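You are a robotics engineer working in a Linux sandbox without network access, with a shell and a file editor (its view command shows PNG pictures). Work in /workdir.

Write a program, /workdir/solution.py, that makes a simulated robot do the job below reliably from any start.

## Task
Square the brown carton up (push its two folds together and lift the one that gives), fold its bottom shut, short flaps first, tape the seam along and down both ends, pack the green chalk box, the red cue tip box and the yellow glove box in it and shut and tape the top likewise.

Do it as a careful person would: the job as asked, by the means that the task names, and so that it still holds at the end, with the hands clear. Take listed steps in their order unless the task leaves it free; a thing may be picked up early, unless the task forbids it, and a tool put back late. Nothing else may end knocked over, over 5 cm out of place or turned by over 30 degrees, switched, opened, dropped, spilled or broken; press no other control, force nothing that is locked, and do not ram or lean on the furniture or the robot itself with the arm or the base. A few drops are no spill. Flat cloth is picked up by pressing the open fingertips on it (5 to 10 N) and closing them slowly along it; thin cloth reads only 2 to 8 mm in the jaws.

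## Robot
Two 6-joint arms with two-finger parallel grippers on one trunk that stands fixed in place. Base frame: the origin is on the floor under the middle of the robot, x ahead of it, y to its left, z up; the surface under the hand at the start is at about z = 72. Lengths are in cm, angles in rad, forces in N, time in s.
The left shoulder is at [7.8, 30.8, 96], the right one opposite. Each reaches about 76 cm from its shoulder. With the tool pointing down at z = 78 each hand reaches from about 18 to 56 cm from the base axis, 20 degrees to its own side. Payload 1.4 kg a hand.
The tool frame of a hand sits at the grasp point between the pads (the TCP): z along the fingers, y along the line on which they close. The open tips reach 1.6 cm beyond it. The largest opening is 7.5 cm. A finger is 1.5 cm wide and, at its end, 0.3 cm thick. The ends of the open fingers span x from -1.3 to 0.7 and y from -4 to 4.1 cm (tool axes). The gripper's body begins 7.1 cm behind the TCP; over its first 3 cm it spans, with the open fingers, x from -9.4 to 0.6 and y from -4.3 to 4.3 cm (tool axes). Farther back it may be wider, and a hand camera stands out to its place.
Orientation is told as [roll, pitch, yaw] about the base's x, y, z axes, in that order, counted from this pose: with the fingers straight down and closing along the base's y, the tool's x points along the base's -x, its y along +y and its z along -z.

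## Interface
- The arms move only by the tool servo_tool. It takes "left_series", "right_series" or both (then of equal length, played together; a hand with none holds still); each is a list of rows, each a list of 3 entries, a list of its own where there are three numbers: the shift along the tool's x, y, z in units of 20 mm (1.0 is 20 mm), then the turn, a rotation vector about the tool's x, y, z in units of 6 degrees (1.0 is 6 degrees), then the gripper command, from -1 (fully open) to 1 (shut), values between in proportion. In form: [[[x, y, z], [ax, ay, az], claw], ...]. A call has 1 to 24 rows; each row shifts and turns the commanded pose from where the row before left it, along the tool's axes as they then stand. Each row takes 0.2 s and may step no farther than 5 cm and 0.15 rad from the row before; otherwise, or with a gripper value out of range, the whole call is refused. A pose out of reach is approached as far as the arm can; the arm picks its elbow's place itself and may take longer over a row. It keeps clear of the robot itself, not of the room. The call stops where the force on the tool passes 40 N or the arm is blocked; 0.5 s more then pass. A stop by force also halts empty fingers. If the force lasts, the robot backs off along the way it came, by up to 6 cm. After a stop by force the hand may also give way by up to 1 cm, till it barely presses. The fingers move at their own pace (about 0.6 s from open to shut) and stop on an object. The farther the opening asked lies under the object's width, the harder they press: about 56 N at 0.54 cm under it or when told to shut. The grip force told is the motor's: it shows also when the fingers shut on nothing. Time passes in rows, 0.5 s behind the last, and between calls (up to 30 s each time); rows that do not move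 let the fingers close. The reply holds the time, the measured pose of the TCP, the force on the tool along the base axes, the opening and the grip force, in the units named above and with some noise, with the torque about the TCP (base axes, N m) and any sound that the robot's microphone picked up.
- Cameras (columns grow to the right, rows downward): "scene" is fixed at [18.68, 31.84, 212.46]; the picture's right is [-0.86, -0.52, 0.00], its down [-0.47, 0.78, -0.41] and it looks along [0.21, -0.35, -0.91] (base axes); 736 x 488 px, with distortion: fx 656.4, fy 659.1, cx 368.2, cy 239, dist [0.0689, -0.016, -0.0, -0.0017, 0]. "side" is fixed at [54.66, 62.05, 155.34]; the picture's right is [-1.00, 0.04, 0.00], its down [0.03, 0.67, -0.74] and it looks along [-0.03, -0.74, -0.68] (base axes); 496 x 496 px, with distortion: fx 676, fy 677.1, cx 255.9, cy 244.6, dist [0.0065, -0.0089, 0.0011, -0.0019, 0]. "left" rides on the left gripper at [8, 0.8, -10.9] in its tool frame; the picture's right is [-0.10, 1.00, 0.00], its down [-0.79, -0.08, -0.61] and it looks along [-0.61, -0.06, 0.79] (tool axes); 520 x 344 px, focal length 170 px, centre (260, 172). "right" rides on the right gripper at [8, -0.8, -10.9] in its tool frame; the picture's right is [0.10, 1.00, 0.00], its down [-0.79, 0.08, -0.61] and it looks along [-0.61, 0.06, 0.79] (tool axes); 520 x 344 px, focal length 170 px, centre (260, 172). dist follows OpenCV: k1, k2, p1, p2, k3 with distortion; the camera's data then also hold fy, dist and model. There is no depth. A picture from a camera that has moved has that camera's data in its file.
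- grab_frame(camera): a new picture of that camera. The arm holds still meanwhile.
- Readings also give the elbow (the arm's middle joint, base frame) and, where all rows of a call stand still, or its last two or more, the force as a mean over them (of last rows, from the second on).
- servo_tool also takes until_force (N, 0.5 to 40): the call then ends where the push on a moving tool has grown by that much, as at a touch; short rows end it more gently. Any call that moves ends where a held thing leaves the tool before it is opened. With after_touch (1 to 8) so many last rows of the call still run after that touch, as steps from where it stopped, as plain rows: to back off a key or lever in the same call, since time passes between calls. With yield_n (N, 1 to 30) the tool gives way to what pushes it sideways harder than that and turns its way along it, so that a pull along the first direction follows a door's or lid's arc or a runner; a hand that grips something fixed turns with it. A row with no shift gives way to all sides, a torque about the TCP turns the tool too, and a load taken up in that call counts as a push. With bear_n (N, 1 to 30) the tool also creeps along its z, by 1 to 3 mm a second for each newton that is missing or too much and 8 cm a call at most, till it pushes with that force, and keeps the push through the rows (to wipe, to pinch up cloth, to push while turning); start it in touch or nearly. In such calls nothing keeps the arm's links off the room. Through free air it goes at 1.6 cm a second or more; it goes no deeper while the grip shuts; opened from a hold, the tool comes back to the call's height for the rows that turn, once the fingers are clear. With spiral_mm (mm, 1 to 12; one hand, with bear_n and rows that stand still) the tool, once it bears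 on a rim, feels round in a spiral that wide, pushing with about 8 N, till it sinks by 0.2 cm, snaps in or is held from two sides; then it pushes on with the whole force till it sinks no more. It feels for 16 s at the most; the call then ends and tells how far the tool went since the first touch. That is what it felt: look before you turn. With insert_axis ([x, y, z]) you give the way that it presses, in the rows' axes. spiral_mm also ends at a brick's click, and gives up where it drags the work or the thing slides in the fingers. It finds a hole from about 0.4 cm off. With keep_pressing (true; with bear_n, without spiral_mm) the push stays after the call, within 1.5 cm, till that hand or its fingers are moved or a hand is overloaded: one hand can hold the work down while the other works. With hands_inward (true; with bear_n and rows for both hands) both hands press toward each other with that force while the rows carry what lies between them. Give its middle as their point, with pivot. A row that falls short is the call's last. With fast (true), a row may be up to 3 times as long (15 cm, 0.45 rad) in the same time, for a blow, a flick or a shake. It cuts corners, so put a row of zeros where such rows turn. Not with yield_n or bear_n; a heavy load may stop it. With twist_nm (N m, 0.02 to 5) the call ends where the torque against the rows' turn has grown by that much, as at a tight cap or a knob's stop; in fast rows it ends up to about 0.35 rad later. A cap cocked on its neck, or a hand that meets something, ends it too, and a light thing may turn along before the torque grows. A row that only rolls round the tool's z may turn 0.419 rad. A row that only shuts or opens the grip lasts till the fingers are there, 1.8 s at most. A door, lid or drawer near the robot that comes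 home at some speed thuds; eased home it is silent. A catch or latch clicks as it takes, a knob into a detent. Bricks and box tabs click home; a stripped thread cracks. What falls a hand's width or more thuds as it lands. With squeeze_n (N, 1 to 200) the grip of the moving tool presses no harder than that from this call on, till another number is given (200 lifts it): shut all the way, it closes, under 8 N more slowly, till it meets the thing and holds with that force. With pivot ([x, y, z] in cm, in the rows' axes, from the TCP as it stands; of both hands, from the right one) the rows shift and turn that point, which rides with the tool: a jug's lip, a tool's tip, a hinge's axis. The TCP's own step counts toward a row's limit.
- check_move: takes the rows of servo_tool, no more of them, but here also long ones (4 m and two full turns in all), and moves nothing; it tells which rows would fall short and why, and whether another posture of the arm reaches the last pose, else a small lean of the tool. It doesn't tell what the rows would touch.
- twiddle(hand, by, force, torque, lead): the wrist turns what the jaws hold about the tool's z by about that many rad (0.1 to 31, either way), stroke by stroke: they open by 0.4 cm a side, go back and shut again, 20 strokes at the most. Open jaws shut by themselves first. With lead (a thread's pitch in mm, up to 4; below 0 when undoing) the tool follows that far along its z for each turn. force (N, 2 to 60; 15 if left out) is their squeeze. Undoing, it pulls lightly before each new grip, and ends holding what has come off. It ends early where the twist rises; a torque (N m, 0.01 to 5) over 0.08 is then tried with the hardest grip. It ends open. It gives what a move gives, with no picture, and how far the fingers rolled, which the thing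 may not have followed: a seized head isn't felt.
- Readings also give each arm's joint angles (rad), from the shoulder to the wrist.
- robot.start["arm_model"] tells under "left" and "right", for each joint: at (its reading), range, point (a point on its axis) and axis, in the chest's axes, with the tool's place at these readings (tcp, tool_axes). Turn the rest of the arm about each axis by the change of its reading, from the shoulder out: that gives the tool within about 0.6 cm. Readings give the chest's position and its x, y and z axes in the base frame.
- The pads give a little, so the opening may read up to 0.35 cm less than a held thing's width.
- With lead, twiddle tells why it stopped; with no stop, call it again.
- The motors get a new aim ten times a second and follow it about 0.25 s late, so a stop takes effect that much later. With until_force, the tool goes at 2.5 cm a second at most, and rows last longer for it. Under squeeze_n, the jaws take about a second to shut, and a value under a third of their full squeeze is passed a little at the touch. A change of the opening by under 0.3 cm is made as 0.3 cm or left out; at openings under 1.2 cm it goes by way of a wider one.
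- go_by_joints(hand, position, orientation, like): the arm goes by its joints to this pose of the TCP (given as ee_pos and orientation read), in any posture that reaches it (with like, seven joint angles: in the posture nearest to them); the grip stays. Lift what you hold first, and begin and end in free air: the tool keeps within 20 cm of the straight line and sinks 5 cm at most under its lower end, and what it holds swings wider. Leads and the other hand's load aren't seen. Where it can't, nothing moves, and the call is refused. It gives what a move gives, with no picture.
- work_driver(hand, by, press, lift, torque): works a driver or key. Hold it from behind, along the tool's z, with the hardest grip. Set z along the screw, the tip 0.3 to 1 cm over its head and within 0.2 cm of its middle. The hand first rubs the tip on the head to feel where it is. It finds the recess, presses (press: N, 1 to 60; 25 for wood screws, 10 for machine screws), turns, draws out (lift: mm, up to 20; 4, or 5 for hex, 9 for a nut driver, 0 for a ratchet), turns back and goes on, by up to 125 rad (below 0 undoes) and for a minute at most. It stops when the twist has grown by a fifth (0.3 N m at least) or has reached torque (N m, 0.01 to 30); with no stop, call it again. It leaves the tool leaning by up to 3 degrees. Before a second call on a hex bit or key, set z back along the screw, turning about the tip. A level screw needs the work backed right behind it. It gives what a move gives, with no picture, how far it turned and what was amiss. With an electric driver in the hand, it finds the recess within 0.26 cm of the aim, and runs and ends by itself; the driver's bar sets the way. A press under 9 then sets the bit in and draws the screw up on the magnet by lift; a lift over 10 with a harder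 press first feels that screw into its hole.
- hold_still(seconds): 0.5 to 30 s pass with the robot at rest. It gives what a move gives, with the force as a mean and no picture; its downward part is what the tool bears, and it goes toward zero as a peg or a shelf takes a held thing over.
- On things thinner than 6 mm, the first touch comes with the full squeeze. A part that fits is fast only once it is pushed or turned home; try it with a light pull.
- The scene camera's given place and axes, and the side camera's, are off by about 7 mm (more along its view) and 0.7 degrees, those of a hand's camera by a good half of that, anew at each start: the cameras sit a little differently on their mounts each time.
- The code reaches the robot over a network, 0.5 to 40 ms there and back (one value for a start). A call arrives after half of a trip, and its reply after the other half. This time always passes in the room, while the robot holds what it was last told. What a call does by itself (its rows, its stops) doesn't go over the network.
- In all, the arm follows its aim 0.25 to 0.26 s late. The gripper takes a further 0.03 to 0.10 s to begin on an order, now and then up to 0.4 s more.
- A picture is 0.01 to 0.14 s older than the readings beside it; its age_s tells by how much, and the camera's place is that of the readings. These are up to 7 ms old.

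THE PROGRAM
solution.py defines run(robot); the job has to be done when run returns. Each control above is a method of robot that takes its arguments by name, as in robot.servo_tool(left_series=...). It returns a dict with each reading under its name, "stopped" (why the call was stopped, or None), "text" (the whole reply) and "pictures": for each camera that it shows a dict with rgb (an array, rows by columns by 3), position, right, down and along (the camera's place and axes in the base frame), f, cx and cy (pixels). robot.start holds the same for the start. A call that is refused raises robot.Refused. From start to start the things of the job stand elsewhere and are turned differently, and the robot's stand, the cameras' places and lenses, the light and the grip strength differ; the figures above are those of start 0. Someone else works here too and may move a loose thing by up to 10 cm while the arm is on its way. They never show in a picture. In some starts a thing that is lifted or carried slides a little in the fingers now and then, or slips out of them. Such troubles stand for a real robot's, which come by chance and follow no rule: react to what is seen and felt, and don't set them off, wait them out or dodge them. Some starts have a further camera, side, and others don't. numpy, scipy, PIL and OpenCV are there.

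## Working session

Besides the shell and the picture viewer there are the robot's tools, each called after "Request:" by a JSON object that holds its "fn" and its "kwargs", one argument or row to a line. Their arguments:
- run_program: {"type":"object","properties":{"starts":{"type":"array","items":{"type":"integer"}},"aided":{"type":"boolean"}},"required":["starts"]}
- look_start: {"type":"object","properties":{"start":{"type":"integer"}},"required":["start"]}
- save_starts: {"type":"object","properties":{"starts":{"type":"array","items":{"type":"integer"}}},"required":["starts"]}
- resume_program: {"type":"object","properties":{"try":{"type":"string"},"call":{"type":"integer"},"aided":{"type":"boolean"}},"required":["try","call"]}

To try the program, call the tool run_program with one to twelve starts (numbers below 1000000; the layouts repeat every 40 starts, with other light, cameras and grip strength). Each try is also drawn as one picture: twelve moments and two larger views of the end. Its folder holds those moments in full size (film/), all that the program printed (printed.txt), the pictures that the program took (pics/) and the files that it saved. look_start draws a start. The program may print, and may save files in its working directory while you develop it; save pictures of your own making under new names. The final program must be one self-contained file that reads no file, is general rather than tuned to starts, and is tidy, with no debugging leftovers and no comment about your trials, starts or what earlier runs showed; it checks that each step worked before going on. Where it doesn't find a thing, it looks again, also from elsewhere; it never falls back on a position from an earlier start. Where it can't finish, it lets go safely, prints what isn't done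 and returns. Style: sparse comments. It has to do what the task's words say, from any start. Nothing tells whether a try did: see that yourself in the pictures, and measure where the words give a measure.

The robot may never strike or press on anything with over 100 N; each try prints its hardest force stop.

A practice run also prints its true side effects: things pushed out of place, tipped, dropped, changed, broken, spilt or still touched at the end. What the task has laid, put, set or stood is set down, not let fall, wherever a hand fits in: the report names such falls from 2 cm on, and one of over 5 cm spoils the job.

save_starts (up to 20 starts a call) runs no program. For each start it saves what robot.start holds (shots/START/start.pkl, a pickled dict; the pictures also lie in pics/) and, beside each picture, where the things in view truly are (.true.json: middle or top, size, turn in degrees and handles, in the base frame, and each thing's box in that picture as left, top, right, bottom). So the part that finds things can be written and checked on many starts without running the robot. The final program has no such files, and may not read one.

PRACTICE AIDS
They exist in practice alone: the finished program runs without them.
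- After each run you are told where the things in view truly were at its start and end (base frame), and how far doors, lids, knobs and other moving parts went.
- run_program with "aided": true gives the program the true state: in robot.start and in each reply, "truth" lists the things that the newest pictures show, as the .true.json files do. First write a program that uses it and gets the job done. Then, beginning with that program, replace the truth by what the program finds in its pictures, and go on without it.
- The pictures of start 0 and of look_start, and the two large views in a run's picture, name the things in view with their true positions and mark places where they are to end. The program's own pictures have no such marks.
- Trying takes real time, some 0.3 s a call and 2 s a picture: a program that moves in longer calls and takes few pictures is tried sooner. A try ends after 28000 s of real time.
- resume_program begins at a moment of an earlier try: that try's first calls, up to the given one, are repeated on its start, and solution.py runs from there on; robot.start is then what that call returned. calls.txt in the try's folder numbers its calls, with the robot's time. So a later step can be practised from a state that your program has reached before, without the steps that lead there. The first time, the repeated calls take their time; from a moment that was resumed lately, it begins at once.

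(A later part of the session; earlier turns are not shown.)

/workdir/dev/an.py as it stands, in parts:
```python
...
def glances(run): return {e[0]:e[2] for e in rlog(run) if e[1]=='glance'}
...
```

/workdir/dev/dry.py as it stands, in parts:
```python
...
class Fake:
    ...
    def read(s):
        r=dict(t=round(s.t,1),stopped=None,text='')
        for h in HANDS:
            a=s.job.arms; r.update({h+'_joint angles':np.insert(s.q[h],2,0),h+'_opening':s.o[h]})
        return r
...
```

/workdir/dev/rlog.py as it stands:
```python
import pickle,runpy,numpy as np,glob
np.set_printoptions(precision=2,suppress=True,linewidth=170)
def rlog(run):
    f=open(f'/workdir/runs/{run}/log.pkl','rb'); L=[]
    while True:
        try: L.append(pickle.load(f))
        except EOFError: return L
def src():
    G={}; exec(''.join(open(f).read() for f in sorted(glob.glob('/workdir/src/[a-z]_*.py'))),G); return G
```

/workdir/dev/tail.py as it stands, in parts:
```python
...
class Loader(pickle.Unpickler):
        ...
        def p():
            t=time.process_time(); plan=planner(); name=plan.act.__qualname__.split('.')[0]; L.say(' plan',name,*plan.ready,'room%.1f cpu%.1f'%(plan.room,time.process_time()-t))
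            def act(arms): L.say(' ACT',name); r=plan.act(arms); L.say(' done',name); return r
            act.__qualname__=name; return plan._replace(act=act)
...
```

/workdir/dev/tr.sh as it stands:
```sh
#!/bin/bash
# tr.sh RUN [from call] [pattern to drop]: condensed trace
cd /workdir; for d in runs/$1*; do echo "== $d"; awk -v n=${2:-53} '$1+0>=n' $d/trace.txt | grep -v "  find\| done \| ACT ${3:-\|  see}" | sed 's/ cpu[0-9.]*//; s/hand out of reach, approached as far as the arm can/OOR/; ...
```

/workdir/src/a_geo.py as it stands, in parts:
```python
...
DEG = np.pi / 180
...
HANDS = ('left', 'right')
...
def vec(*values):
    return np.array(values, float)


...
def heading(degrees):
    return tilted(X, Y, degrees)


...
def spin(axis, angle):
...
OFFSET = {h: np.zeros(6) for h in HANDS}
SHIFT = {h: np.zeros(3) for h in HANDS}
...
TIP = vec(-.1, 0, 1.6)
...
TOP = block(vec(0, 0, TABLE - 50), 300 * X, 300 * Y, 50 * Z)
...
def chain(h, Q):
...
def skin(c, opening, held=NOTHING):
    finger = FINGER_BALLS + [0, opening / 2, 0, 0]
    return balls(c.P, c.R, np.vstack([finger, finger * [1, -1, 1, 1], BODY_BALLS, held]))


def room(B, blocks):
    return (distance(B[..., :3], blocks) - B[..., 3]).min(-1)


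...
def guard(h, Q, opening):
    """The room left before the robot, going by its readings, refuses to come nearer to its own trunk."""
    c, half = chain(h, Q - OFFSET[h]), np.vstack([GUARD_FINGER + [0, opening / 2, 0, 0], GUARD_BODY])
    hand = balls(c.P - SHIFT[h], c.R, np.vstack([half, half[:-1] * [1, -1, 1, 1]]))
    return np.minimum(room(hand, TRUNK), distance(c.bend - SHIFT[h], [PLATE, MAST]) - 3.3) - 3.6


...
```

View /workdir/v/a.jpg

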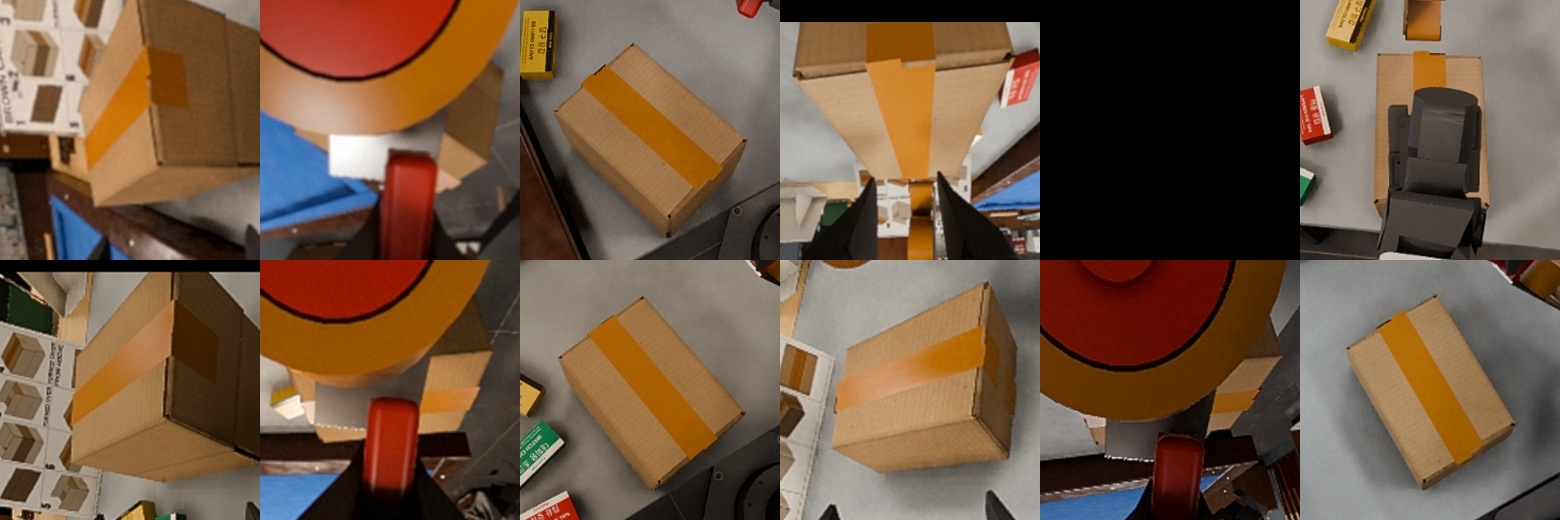

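```bash
cd /workdir; dev/tr.sh 093_start23 53 '\|  see.*off0\|sliding' | cut -c1-135 | head -22; dev/tr.sh 093_start7 53 '\|xx' | cut -c1-135 | tail -19
```

```text
== runs/093_start23
 66 140 see carton off1.8 [42.0 -2.2 -125.8 1.6] err [-0.3 0.1 -0.8 -0.4] tilt0 f0.96/3.0
 66 140 plan squaring left right room1.0
 73 152 ! [('stopped', 'stopped in row 7 (right hand): the force on the tool passed its limit at 55 N (the readings are from after the 
 73 152 TROUBLE stopped in row 7 (right hand): the force on the tool passed its limit at 55 N (the readings are from after the stop)
 85 168 plan squaring left right room1.1
 98 200 TROUBLE the folds do not give
 108 214 see carton off3.7 [44.2 0.1 -124.8 1.4] err [-0.2 0.2 -0.8 -0.6] tilt0 f0.96/3.0 f0.96/3.1
 108 214 plan squaring left right room1.0
 121 246 TROUBLE the folds do not give
 131 259 see carton off12.0 [50.4 6.8 -117.9 0.7] err [-0.3 0.0 0.1 -1.3] tilt0 f0.95/2.8 f0.95/2.8
 135 266 see green box None [53.2 19.1 55.8] err [-3.1 -3.1 -6.2] z1.4 tilt0 f0.88/0.9
 140 272 see green box off5.3 [56.5 22.6 62.6] err [0.2 0.4 0.6] z1.4 tilt0 f0.85/2.3 f0.86/2.2
 154 297 see green box off1.3 [46.9 9.8 65.7] err [-0.0 0.2 0.7] z1.4 tilt0 f0.76/1.2
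 154 297 plan dragging left right room3.0
 159 304 see carton None [50.4 6.8 -117.9 0.7] err [7.6 13.2 -6.9 -1.3] tilt0 f0.96/0.8
 164 311 see carton off17.0 [42.5 -6.2 -110.5 0.9] err [-0.3 0.2 0.5 -1.1] tilt0 f0.97/2.5 f0.97/2.5
 164 311 plan dragging left right room3.0
 178 338 see carton off1.1 [50.7 4.9 -110.3 1.2] err [-0.3 0.1 -0.3 -0.8] tilt0 f0.93/2.5
 178 338 plan squaring left right room1.8
 185 350 TROUBLE a fingertip has not come down on the table
 195 364 plan squaring left right room1.8
 125 271 TROUBLE stopped in row 15 (left hand): the arm was blocked
 137 291 see carton off11.9 [43.1 -22.5 -128.3 7.3] err [-0.3 0.2 0.7 -0.1] tilt0 f0.91/2.6 f0.91/2.6
 137 291 plan dragging left right room3.0
 142 308 see carton off0.4 [42.8 -22.7 -128.5 8.8] err [-0.6 0.0 0.5 1.4] tilt0 f0.95/1.4
 151 325 see carton off4.2 [50.9 -22.3 -115.0 1.0] err [-0.4 -0.1 -0.0 -1.0] tilt0 f0.95/3.1 f0.95/3.1
 151 325 plan squaring left right room0.4
 156 336 see carton off0.2 [50.8 -22.3 -114.8 2.3] err [-0.5 -0.1 0.2 0.3] tilt0 f0.96/2.0
 164 360 TROUBLE the folds do not give
 174 374 see carton off11.2 [40.8 -23.3 -110.4 25.0] err [-0.4 -0.2 -0.4 -0.4] tilt0 f0.93/2.5 f0.93/2.5
 174 374 plan overfolding left right room-1.7
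 174 374 TROUBLE the arms have no room for it
 182 384 see carton off0.2 [40.8 -23.4 -110.7 26.3] err [-0.4 -0.3 -0.7 0.9] tilt0 f0.84/3.0
 182 384 plan overfolding left right room-1.7
 182 384 TROUBLE the arms have no room for it
 190 391 see carton off0.2 [40.9 -23.2 -110.8 26.1] err [-0.3 -0.1 -0.8 0.7] tilt0 f0.84/3.0
 190 391 plan overfolding left right room-1.7
 190 391 TROUBLE the arms have no room for it
 198 399 see carton off0.1 [40.9 -23.1 -110.9 25.8] err [-0.3 -0.0 -0.9 0.4] tilt0 f0.85/3.0
 198 399 STOPPED the arms have no room for it
```

```bash
cd /workdir; dev/tr.sh 093_start1 53 '\|  see.*off0' | cut -c1-125 | awk '$1<270 || $1>690' | grep -v "rip\|snap" | head -52
```

```text
== runs/093_start1
 66 137 plan squaring left right room1.3
 79 169 TROUBLE the folds do not give
 89 183 see carton off2.3 [50.9 -22.0 -122.3 1.7] err [-0.3 -0.0 -0.3 -0.3] tilt0 f0.95/3.0
 89 183 plan squaring left right room0.8
 94 190 plan squaring left right room0.4
 104 216 TROUBLE the folds do not give
 114 229 see carton off1.9 [50.2 -23.0 -125.7 1.6] err [-0.4 -0.1 0.3 -0.4] tilt0 f0.95/3.0
 114 229 plan squaring left right room0.8
 127 260 TROUBLE the folds do not give
 137 274 see carton off2.3 [48.6 -24.9 -124.4 1.5] err [-0.5 -0.1 0.6 -0.5] tilt0 f0.96/2.8
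 137 274 plan dragging left right room3.0
 142 299 plan dragging left right room3.0
 153 317 see carton off1.4 [51.5 -19.0 -108.4 1.0] err [-0.3 -0.2 -0.4 -1.0] tilt0 f0.95/3.0
 153 317 plan squaring left right room1.5
 162 332 TROUBLE a fingertip has slipped over its fold
 172 347 see carton off6.3 [53.5 -15.3 -116.0 1.2] err [-0.3 -0.0 0.0 -0.8] tilt0 f0.95/3.0 f0.95/3.0
 172 347 plan sliding right room3.0
 176 356 see red box off2.0 [65.1 -3.1 39.6] err [-0.1 -0.2 1.6] z1.5 tilt0 f0.58/2.0
 176 356 plan sliding right room3.0
 191 381 see red box off4.1 [50.5 -13.3 63.0] err [-0.4 -0.1 -3.0] z1.5 tilt0 f0.60/1.0 f-1.00/0.0
 191 381 plan squaring left right room1.7
 196 387 see carton None [53.5 -15.3 -116.0 1.2] err [11.3 11.0 -2.0 -0.8] tilt0 f0.93/1.2
 201 394 see carton off16.7 [41.7 -26.5 -114.2 2.2] err [-0.5 -0.2 -0.2 0.2] tilt0 f0.96/2.7 f0.97/2.7
 201 394 plan squaring left right room-1.9
 201 394 TROUBLE the arms have no room for it
 210 410 plan sliding right room2.6
 214 429 see red box off1.1 [50.3 -13.5 72.2] err [-0.6 -0.3 6.2] z1.5 tilt0 f0.54/1.7
 214 429 plan sliding right room2.5
 225 446 see red box off2.0 [64.7 -23.9 59.6] err [-0.3 -0.0 2.6] z1.5 tilt0 f0.75/2.9
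 225 446 plan dragging left right room3.0
 231 459 see carton None [41.7 -26.7 -113.5 1.4] err [-2.5 1.5 10.5 -0.6] tilt0 f0.94/2.2
 236 467 see carton off5.5 [43.8 -28.4 -124.3 2.1] err [-0.4 -0.2 -0.3 0.1] tilt0 f0.87/2.6 f0.87/2.6
 236 467 plan dragging left right room3.0
 241 478 plan dragging left right room3.0
 253 500 see carton off1.7 [48.5 -13.1 -134.8 1.1] err [-0.3 -0.2 0.2 -0.9] tilt0 f0.95/3.0
 253 500 plan squaring left right room0.4
 262 516 TROUBLE a fingertip has slipped over its fold
 703 1364 see green box off1.2 [48.4 -1.1 -25.1] err [-0.2 -0.1 -1.1] z1.4 tilt0 f0.76/1.8
 703 1364 plan packing right room1.3
 717 1394 STEP 7 packing the red box
 722 1400 see red box off4.7 [69.1 -22.4 58.5] err [-0.4 -0.2 -0.5] z1.5 tilt0 f0.63/2.6 f0.63/2.6
 722 1400 plan sliding right room2.3
 736 1419 see red box off17.5 [68.6 -22.7 60.5] err [-0.5 -0.3 2.5] z1.5 tilt0 f-1.00/0.7 f0.85/2.2
 736 1419 plan sliding right room2.1
 750 1439 see red box off17.6 [68.3 -23.0 59.5] err [-0.4 -0.4 1.5] z1.5 tilt0 f-1.00/0.9 f0.81/2.2
 750 1439 plan sliding right room2.1
 764 1459 see red box off17.6 [67.8 -23.1 60.5] err [-0.4 -0.3 2.5] z1.5 tilt0 f-1.00/1.0 f0.84/2.1
 764 1459 plan sliding right room2.1
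 778 1478 see red box off17.8 [67.6 -23.2 59.8] err [-0.4 -0.3 2.8] z1.5 tilt0 f-1.00/1.0 f0.84/2.0
 778 1478 plan sliding right room2.0
 792 1498 see red box off17.6 [67.3 -23.4 58.2] err [-0.3 -0.3 1.2] z1.5 tilt0 f-1.00/1.0 f0.81/2.0
```

```bash
cd /workdir; cat > dev/sq.py <<'E'
"""sq.py runs...: every squaring attempt; tips in the carton's frame (s along, t across, z)"""
from an import *
import re,sys
for run in sys.argv[1:]:
    L=rlog(run); tr=open(f'/workdir/runs/{run}/trace.txt').read().split('\n'); G_=glances(run)
    for k,l in enumerate(tr):
        if 'ACT squaring' not in l: continue
        a=int(l.split()[0]); e_=next(m for m in tr[k+1:] if 'done' in m or 'TROUBLE' in m); b=int(e_.split()[0]); g=G_[max(n for n in G_ if n<=a)]
        OFFSET.update(g['OFFSET']); SHIFT.update(g['SHIFT']); f=g['T']['brown carton']; A=spin(2,f['yaw']*DEG); o=vec(*f['centre'][:2],72)
        S=[(e[0],e[2]) for e in L if e[1]=='state' and a<e[0]<=b]; out={h:[] for h in HANDS}
        for h in HANDS:
            c=chain(h,S[0][1][h][0]); out[h].append('g(%.1f %.1f %.1f)'%tuple(-c.R[2])+' e(%.1f %.1f %.1f)'%tuple(A[:,0]@c.R))
            for n,s in S[1:7]:
                if h in s:
                    c=chain(h,s[h][4]); p=(c.P+c.R@TIP-o)@A; out[h].append('%.1f,%.1f,%.1f'%(p[0]-(-11 if h=='left' else 26),p[1],p[2]))
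        print(run[4:],a,'OK' if 'done' in e_ else e_.split('TROUBLE')[1][:22],'T%.0f yaw%d'%(o@heading(-45),f['yaw']))
        for h in HANDS: print('   ',h[0],' '.join(out[h]))
E
dev/py dev/sq.py 093_start1 093_start7 093_start3 093_start6 093_start10 | cut -c1-175
```

```text
start1 71  the folds do not give T51 yaw-119
    l g(0.6 0.5 0.6) e(0.2 -0.8 0.6) -1.6,-0.1,0.4 -0.1,0.3,0.9 1.2,0.1,1.0 2.0,0.0,1.2 1.9,-0.1,0.9 0.6,0.2,0.5
    r g(-0.2 -0.4 0.9) e(-0.8 -0.5 -0.4) 2.8,-0.1,0.1 1.0,-0.2,0.3 0.3,-0.7,0.3 -0.5,-2.2,3.2 -0.5,-2.3,3.3 -1.5,-0.5,8.9
start1 96  the folds do not give T52 yaw-122
    l g(0.7 0.4 0.6) e(0.0 -0.9 0.5) -0.8,-0.3,0.4 0.4,0.1,0.9 2.0,0.1,1.2 2.8,0.0,1.3 2.8,-0.2,1.0 1.8,-0.0,0.8
    r g(0.3 0.0 1.0) e(0.8 -0.5 -0.2) 4.0,-1.2,0.0 2.6,-1.0,0.2 1.4,-1.1,0.2 0.9,-1.8,2.6 0.9,-1.9,2.6 0.0,-1.2,8.5
start1 119  the folds do not give T52 yaw-126
    l g(0.7 0.4 0.6) e(0.1 -0.9 0.5) -1.7,-0.0,0.5 -1.2,0.4,0.8 1.2,0.3,0.9 2.2,0.2,1.2 2.2,0.0,0.9 1.0,0.1,0.7
    r g(-0.1 -0.5 0.9) e(-0.2 -0.8 -0.5) 2.7,0.8,0.1 1.3,0.4,0.3 0.0,-0.2,0.5 -0.6,-1.4,3.5 -0.7,-1.6,3.6 -1.3,0.1,9.0
start1 158  a fingertip has slipp T50 yaw-108
    l g(0.6 0.5 0.6) e(0.1 -0.8 0.7) -1.6,-0.0,0.3 -0.1,0.3,0.8 6.7,-2.4,2.6
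    r g(-0.2 -0.6 0.8) e(-0.9 -0.2 -0.4) 2.7,-0.8,0.2 1.0,-0.7,0.3 -4.2,-3.0,1.5
start1 258  a fingertip has slipp T44 yaw-135
    l g(0.6 0.5 0.6) e(0.4 -0.8 0.4) -1.6,-0.0,0.3 -1.2,0.3,0.5 7.9,-0.8,0.8
    r g(-0.1 -0.4 0.9) e(-0.2 -0.9 -0.4) 2.7,0.4,0.1 1.0,0.3,1.0 -2.8,1.6,2.9
start1 291  the folds do not give T44 yaw-129
    l g(0.4 0.7 0.6) e(0.5 -0.7 0.4) -1.7,0.7,0.9 -0.6,0.8,1.0 1.1,0.8,1.1 17.2,-5.3,3.3 17.4,-7.0,1.4 11.1,-3.9,1.1
    r g(-0.5 -0.2 0.9) e(-0.4 -0.8 -0.4) 2.9,0.4,0.3 1.3,0.5,0.5 0.5,0.6,0.8 -7.5,1.9,8.3 -7.6,1.9,8.4 -6.1,1.6,10.2
start1 408  stopped in row 16 (le T39 yaw-131
    l g(0.3 0.6 0.7) e(0.5 -0.7 0.4) -1.8,0.0,0.1 -1.2,0.2,0.2 1.0,0.5,0.3 0.4,0.5,0.3
    r g(-0.3 -0.5 0.9) e(-0.1 -0.9 -0.5) 2.7,0.1,0.2 1.1,0.4,0.5 0.4,0.8,0.8 0.0,1.5,4.0
start1 444 OK T44 yaw-123
    l g(0.6 0.5 0.6) e(0.3 -0.8 0.5) -1.5,0.4,0.7 -0.2,0.5,0.5 1.0,0.5,0.5 2.0,0.4,0.7 2.1,0.3,0.5 0.9,0.4,0.5
    r g(-0.4 -0.5 0.8) e(-0.5 -0.6 -0.6) 2.7,-0.4,0.1 1.0,0.2,0.3 0.4,-0.0,0.5 -0.3,-0.3,3.6 -0.3,-0.3,3.7 -3.8,0.0,10.4
start7 59 OK T38 yaw-128
    l g(0.6 0.6 0.6) e(0.1 -0.8 0.6) -1.1,0.2,0.6 0.4,0.4,0.8 1.4,0.3,0.8 1.8,0.2,1.0 1.9,-0.1,0.7 1.3,0.2,0.7
    r g(0.3 -0.4 0.8) e(0.9 0.2 -0.3) 3.7,-1.4,0.5 2.5,-1.5,0.6 1.5,-1.5,0.6 0.8,-1.2,3.5 0.8,-1.1,3.5 -0.7,-1.2,8.2
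start7 84 OK T38 yaw-127
    l g(0.6 0.6 0.6) e(0.1 -0.8 0.6) -1.3,0.0,0.6 0.2,0.3,0.9 1.4,-0.0,0.9 1.8,-0.2,1.1 1.9,-0.3,0.9 1.3,-0.1,0.8
    r g(0.3 -0.5 0.8) e(1.0 0.2 -0.2) 3.7,-1.3,0.5 2.4,-1.6,0.6 2.0,-1.5,0.5 1.1,-1.3,3.8 1.1,-1.4,3.8 -0.7,-1.2,8.1
start7 120  stopped in row 15 (le T53 yaw-122
    l g(0.8 0.1 0.6) e(-0.1 -1.0 0.3) -1.7,0.7,0.8 -0.3,0.5,0.8 0.8,0.4,1.0 14.7,-4.1,2.5
    r g(-0.4 -0.5 0.8) e(-0.3 -0.8 -0.6) 2.4,0.5,0.3 1.4,0.1,0.5 -0.1,0.1,0.6 -7.5,-0.7,8.0
start7 156  the folds do not give T52 yaw-115
    l g(0.6 0.3 0.7) e(0.1 -0.9 0.4) -1.3,0.1,0.5 -0.0,0.0,0.7 0.9,0.2,1.7 1.6,0.7,2.6 19.4,-11.1,1.3 12.1,-5.8,0.7
    r g(-0.4 -0.5 0.8) e(-0.5 -0.6 -0.6) 2.5,-0.0,0.2 1.7,0.1,0.4 0.3,-0.1,0.5 -1.0,-1.9,4.4 -9.9,-2.3,9.7 -7.1,-1.3,9.8
start3 57 OK T41 yaw-128
    l g(0.6 0.4 0.7) e(0.0 -0.9 0.5) -1.3,0.5,0.7 -0.3,0.4,0.7 0.9,0.4,0.8 1.7,0.3,0.9 1.7,0.1,0.6 0.9,0.3,0.7
    r g(-0.4 -0.1 0.9) e(-0.4 -0.9 -0.3) 2.6,0.3,0.5 1.1,-0.3,0.6 0.4,-0.2,0.7 -0.3,-0.5,4.1 -0.3,-0.6,4.2 -3.2,-0.5,10.0
start6 87 OK T39 yaw-132
    l g(0.6 0.5 0.6) e(0.4 -0.8 0.4) -1.7,-0.7,0.4 -0.5,-0.1,0.6 0.5,-0.2,0.7 1.0,-0.3,0.7 1.1,-0.5,0.4 0.4,-0.2,0.6
    r g(0.1 -0.7 0.7) e(1.0 0.0 -0.2) 3.6,-1.9,0.5 2.5,-2.6,0.8 1.2,-2.0,0.6 0.5,-1.4,2.9 0.5,-1.4,2.9 -1.5,-1.6,8.4
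start10 57 OK T45 yaw-128
    l g(0.6 0.5 0.6) e(0.3 -0.8 0.5) -1.6,-0.1,0.4 -0.9,0.1,0.5 0.7,0.1,0.6 1.4,-0.0,0.6 1.4,-0.3,0.2 0.7,-0.0,0.4
    r g(0.1 -0.3 0.9) e(0.7 -0.7 -0.3) 3.0,-1.3,0.1 1.7,-1.3,0.2 0.7,-1.2,0.4 -0.2,-0.8,3.3 -0.2,-0.7,3.4 -2.7,-0.6,9.0
```

```bash
cd /workdir; cat > dev/sq2.py <<'E'
"""sq2.py runs...: every squaring attempt; forces (along, up) wanted and read at the first squeeze and at the hold"""
from an import *
import re,sys
for run in sys.argv[1:]:
    L=rlog(run); tr=open(f'/workdir/runs/{run}/trace.txt').read().split('\n'); G_=glances(run)
    for k,l in enumerate(tr):
        if 'ACT squaring' not in l: continue
        a=int(l.split()[0]); e_=next(m for m in tr[k+1:] if 'done' in m or 'TROUBLE' in m); b=int(e_.split()[0]); g=G_[max(n for n in G_ if n<=a)]
        f=g['T']['brown carton']; A=spin(2,f['yaw']*DEG); after=G_[min(n for n in G_ if n>b)]['T']['brown carton back wall']['now']
        S=[(e[0],e[2]) for e in L if e[1]=='state' and a<e[0]<=b]; C={e[0]:e[3] for e in L if e[1]=='servo_tool'}; out=[]
        for n,s in S[3:6]:
            out.append(' '.join('%s %3.0f>%3.0f,%3.0f'%(h[0],s[h][3][:3]@A[:,0],-vec(*C[n][h+'_force'])@A[:,0],-C[n][h+'_force'][2]) for h in s))
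        print(run[9:],a,'%3.0f'%(180-after),' | '.join(out))
E
dev/py dev/sq2.py 093_start1 093_start7 093_start3 093_start6 093_start10 093_start16 093_start18 093_start23| cut -c1-175
```

```text
1 71   2 l  12> 10,  0 r -14>-13,  4 | l  28> 26, -0 r -32>-27,  2 | l  28> 24, -7 r -32>-29,  2
1 96   2 l  12> 11, -0 r -14>-12,  0 | l  24> 21,  0 r -28>-22,  3 | l  24> 21, -5 r -28>-22,  2
1 119   2 l  12> 11,  1 r -14>-13,  3 | l  28> 25,  3 r -32>-27,  2 | l  28> 25, -6 r -32>-28,  1
1 158   2 l  12>  3, -4 r -14> -3,  2
1 258   2 l  12>  2,  1 r -14> -2, -1
1 291   2 l  12> 14,  2 r -14>-12, -1 | l  28> -0, -1 r -32> -1,  4 | l  28>  2, -5 r -32> -1,  4
1 408   2 l  12> 15,  1 r -14>-12, -1 | l   0>  2,  0 r -32> -2, -1
1 444  35 l  12> 12, -0 r -14>-10,  1 | l  28> 27,  0 r -32>-25,  0 | l  28> 25, -5 r -32>-24,  0
7 59   4 l  12> 11,  0 r -14>-13,  2 | l  24> 22,  2 r -28>-22,  2 | l  24> 19, -5 r -28>-22,  0
7 84   5 l  12> 10,  0 r -14>-13,  2 | l  24> 21, -0 r -28>-24, -2 | l  24> 21, -6 r -28>-25, -2
7 120   7 l  12> 12, -1 r -14>-15,  2 | l   0>  1,  1 r -31>  1, -0
7 156  25 l  12> 14, -3 r -14>-13,  1 | l  28> 27, -2 r -32>-30, -4 | l  28> -2, -3 r -32> -0, -2
3 57  35 l  12> 13,  2 r -14>-13,  2 | l  27> 24,  3 r -31>-24, -0 | l  27> 25, -5 r -31>-25, -1
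6 87  33 l  12> 11,  0 r -14>-14, -1 | l  23> 20, -0 r -27>-21,  2 | l  23> 22, -6 r -27>-22,  2
10 57  36 l  12> 13, -0 r -14>-13, -3 | l  23> 22,  1 r -27>-21,  2 | l  23> 21, -6 r -27>-22,  1
16 109  33 l  12> 11,  4 r -14>-16,  2 | l  27> 24,  4 r -31>-27, -0 | l  27> 25, -5 r -31>-29,  0
18 71  37 l  12> 13, -1 r -14>-13,  0 | l  27> 24,  0 r -31>-23, -1 | l  27> 25, -5 r -31>-24, -0
23 71   2 
23 90   2 l  12> 10, -1 r -14>-10, -4 | l  28> -1, -2 r -32> -1,  4 | l  28>  1, -2 r -32>  0,  4
23 113   2 l  12> 13,  1 r -14>-12, -1 | l  27> 28, -0 r -31>-24,  2 | l  27>  1, -1 r -31> -2,  4
23 183   2 
23 200   2 
23 217   2 l  12>  2,  2 r -14> -1, -0
23 236   2 l  12>  2,  2 r -14> -2, -0
23 269   2 
23 286   2 l  12>  2,  3 r -14> -1,  2
23 305   2 l  12>  1,  2 r -14> -2,  1
23 324   2 l  12>  1,  0 r -14>-14, -4
23 343   3 l  12>  3,  2 r -14> -9, -2
```

```bash
cd /workdir; dev/py - <<'E'
from an import *
run='093_start23'; L=rlog(run); G_=glances(run); g=G_[max(n for n in G_ if n<=71)]; OFFSET.update(g['OFFSET']); SHIFT.update(g['SHIFT'])
C={e[0]:e[3] for e in L if e[1]=='servo_tool'}
for e in L:
    if e[1]=='state' and (e[0] in (72,73,184,185,202)):
        for h in ('right',):
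            if h in e[2]:
                s=e[2][h]; c=chain(h,s[4]); a=chain(h,s[0]); print(e[0],h,'is',c.P.round(1),'aim',a.P.round(1),'q',s[4].round(2),'F',C[e[0]][h+'_force'],'g',(-c.R[2]).round(1),'guard%.1f'%guard(h,s[4],0),'low%.1f'%(room(skin(c,0)[24:],[TOP])))
E
grep -h "corner" runs/093_start23/trace.txt | cut -c1-170
```

```text
72 right is [ 24.6 -25.4  75.4] aim [ 25.1 -25.6  75.4] q [-0.38  0.33  2.89 -0.16  1.16  1.27] F [0.1, -3.6, 3.1] g [-0.4 -0.2  0.9] guard1.4 low6.3
73 right is [ 25.1 -25.8  74.7] aim [ 25.1 -25.8  74.7] q [-0.37  0.37  2.89 -0.22  1.18  1.28] F [0.7, 2.1, 6.6] g [-0.3 -0.2  0.9] guard1.4 low5.9
184 right is [ 40.6 -22.3  75.5] aim [ 40.9 -22.4  75.4] q [-0.16  0.72  2.11  0.18  0.95  0.92] F [-1.9, -0.5, 2.8] g [-0.4 -0.5  0.8] guard13.5 low4.6
185 right is [ 40.4 -22.5  73.7] aim [ 40.9 -22.4  73.3] q [-0.16  0.78  2.11  0.14  0.96  0.92] F [-7.2, -1.6, 10.2] g [-0.4 -0.4  0.8] guard13.2 low2.9
202 right is [ 40.6 -22.6  73.7] aim [ 40.9 -22.6  73.3] q [-0.16  0.78  2.09  0.15  0.96  0.91] F [-7.5, -0.9, 9.4] g [-0.4 -0.4  0.8] guard13.4 low2.9
  52    86   corner [54.7 31.8 72.0] [-45.3] offsets [-0.1 0.4 0.2 2.0 -0.9 -3.3] [0.2 0.4 0.3 2.9 3.0 4.5] fixed 5
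```

```bash
cd /workdir
dev/py - <<'E'
from an import *
def show(run,a,b,h):
    L=rlog(run); G_=glances(run); g=G_[max(n for n in G_ if n<=a)]; OFFSET.update(g['OFFSET']); SHIFT.update(g['SHIFT']); C={e[0]:e[3] for e in L if e[1]=='servo_tool'}
    for e in L:
        if e[1]=='state' and a<e[0]<=b and h in e[2]:
            s=e[2][h]; c=chain(h,s[4]); print(e[0],'tip',(c.P+c.R@TIP).round(1),'aim',(chain(h,s[0]).P+c.R@TIP).round(1),'want',s[3][:3].round(0),'F',C[e[0]][h+'_force'],'g',(-c.R[2]).round(2),'op',C[e[0]][h+'_opening'])
show('093_start1',726,731,'right'); print(); show('093_start10',305,308,'right')
E
tail -4 runs/093_start10/trace.txt | cut -c1-200; grep -B3 -A3 "blocked" runs/093_start6/trace.txt | cut -c1-210 | tail -6
```

```text
727 tip [ 70.  -22.4  76.5] aim [ 70.2 -22.5  76.4] want [0. 0. 0.] F [-11.9, 0.6, 3.0] g [-0.59 -0.48  0.65] op 0.0
728 tip [ 69.9 -22.7  75.1] aim [ 70.2 -22.5  75.6] want [ 0.  0. -3.] F [-12.3, 0.8, 5.1] g [-0.58 -0.48  0.66] op 0.0
730 tip [ 53.9 -32.1  73.3] aim [ 54.9 -32.2  75.5] want [-3. -2. -7.] F [7.5, 0.5, 0.2] g [-0.57 -0.45  0.69] op 0.0
731 tip [ 54.9 -32.1  78. ] aim [ 55.  -32.2  78.6] want [0. 0. 0.] F [3.0, -1.0, -2.3] g [-0.58 -0.5   0.65] op 0.0

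306 tip [ 33.1 -35.7  83.3] aim [ 33.1 -35.7  83.3] want [0. 0. 0.] F [0.3, 0.4, -1.2] g [-0.4   0.05  0.91] op 0.0
307 tip [ 33.5 -36.4  84. ] aim [ 33.1 -35.8  83.3] want [0. 0. 0.] F [-0.2, 0.5, -1.9] g [-0.45  0.05  0.89] op 0.0
 299   576  done taping
 305   586   see carton off0.3 [44.2 -4.8 143.8 0.5 92.0 92.0 89.4 92.5] err [-0.2 0.3 -0.2 1.6 1.0 0.8 -1.0 2.1] z12.6 tilt90 f0.84/2.2 cpu0.4
 306   592      ! [('stopped', 'stopped in row 19 (right hand): the held thing left the tool; the commanded pose is now the measured one')]
 306   592 STOPPED stopped in row 19 (right hand): the held thing left the tool; the commanded pose is now the measured one
 110   244  ACT overfolding
 112   248      ! [('stopped', 'stopped in row 7 (left hand): the arm was blocked (hand on something outside); the commanded pose is now the measured one')]
 112   248  TROUBLE stopped in row 7 (left hand): the arm was blocked (hand on something outside); the commanded pose is now the measured one @ play:445 < play:2284 < move:472 < act:1207 < act:2301 < perform:18
 123   267   see carton off5.0 [44.9 -13.5 -140.5 31.1] err [0.2 -0.1 -0.5 -1.8] tilt0 f0.89/3.1 f0.89/3.1 cpu1.2
 123   267  plan overfolding left right room2.9 cpu0.4
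 129   279   see carton off0.4 [44.8 -13.5 -139.7 31.8] err [0.1 -0.1 0.3 -1.1] tilt0 f0.89/1.8 cpu0.5
```

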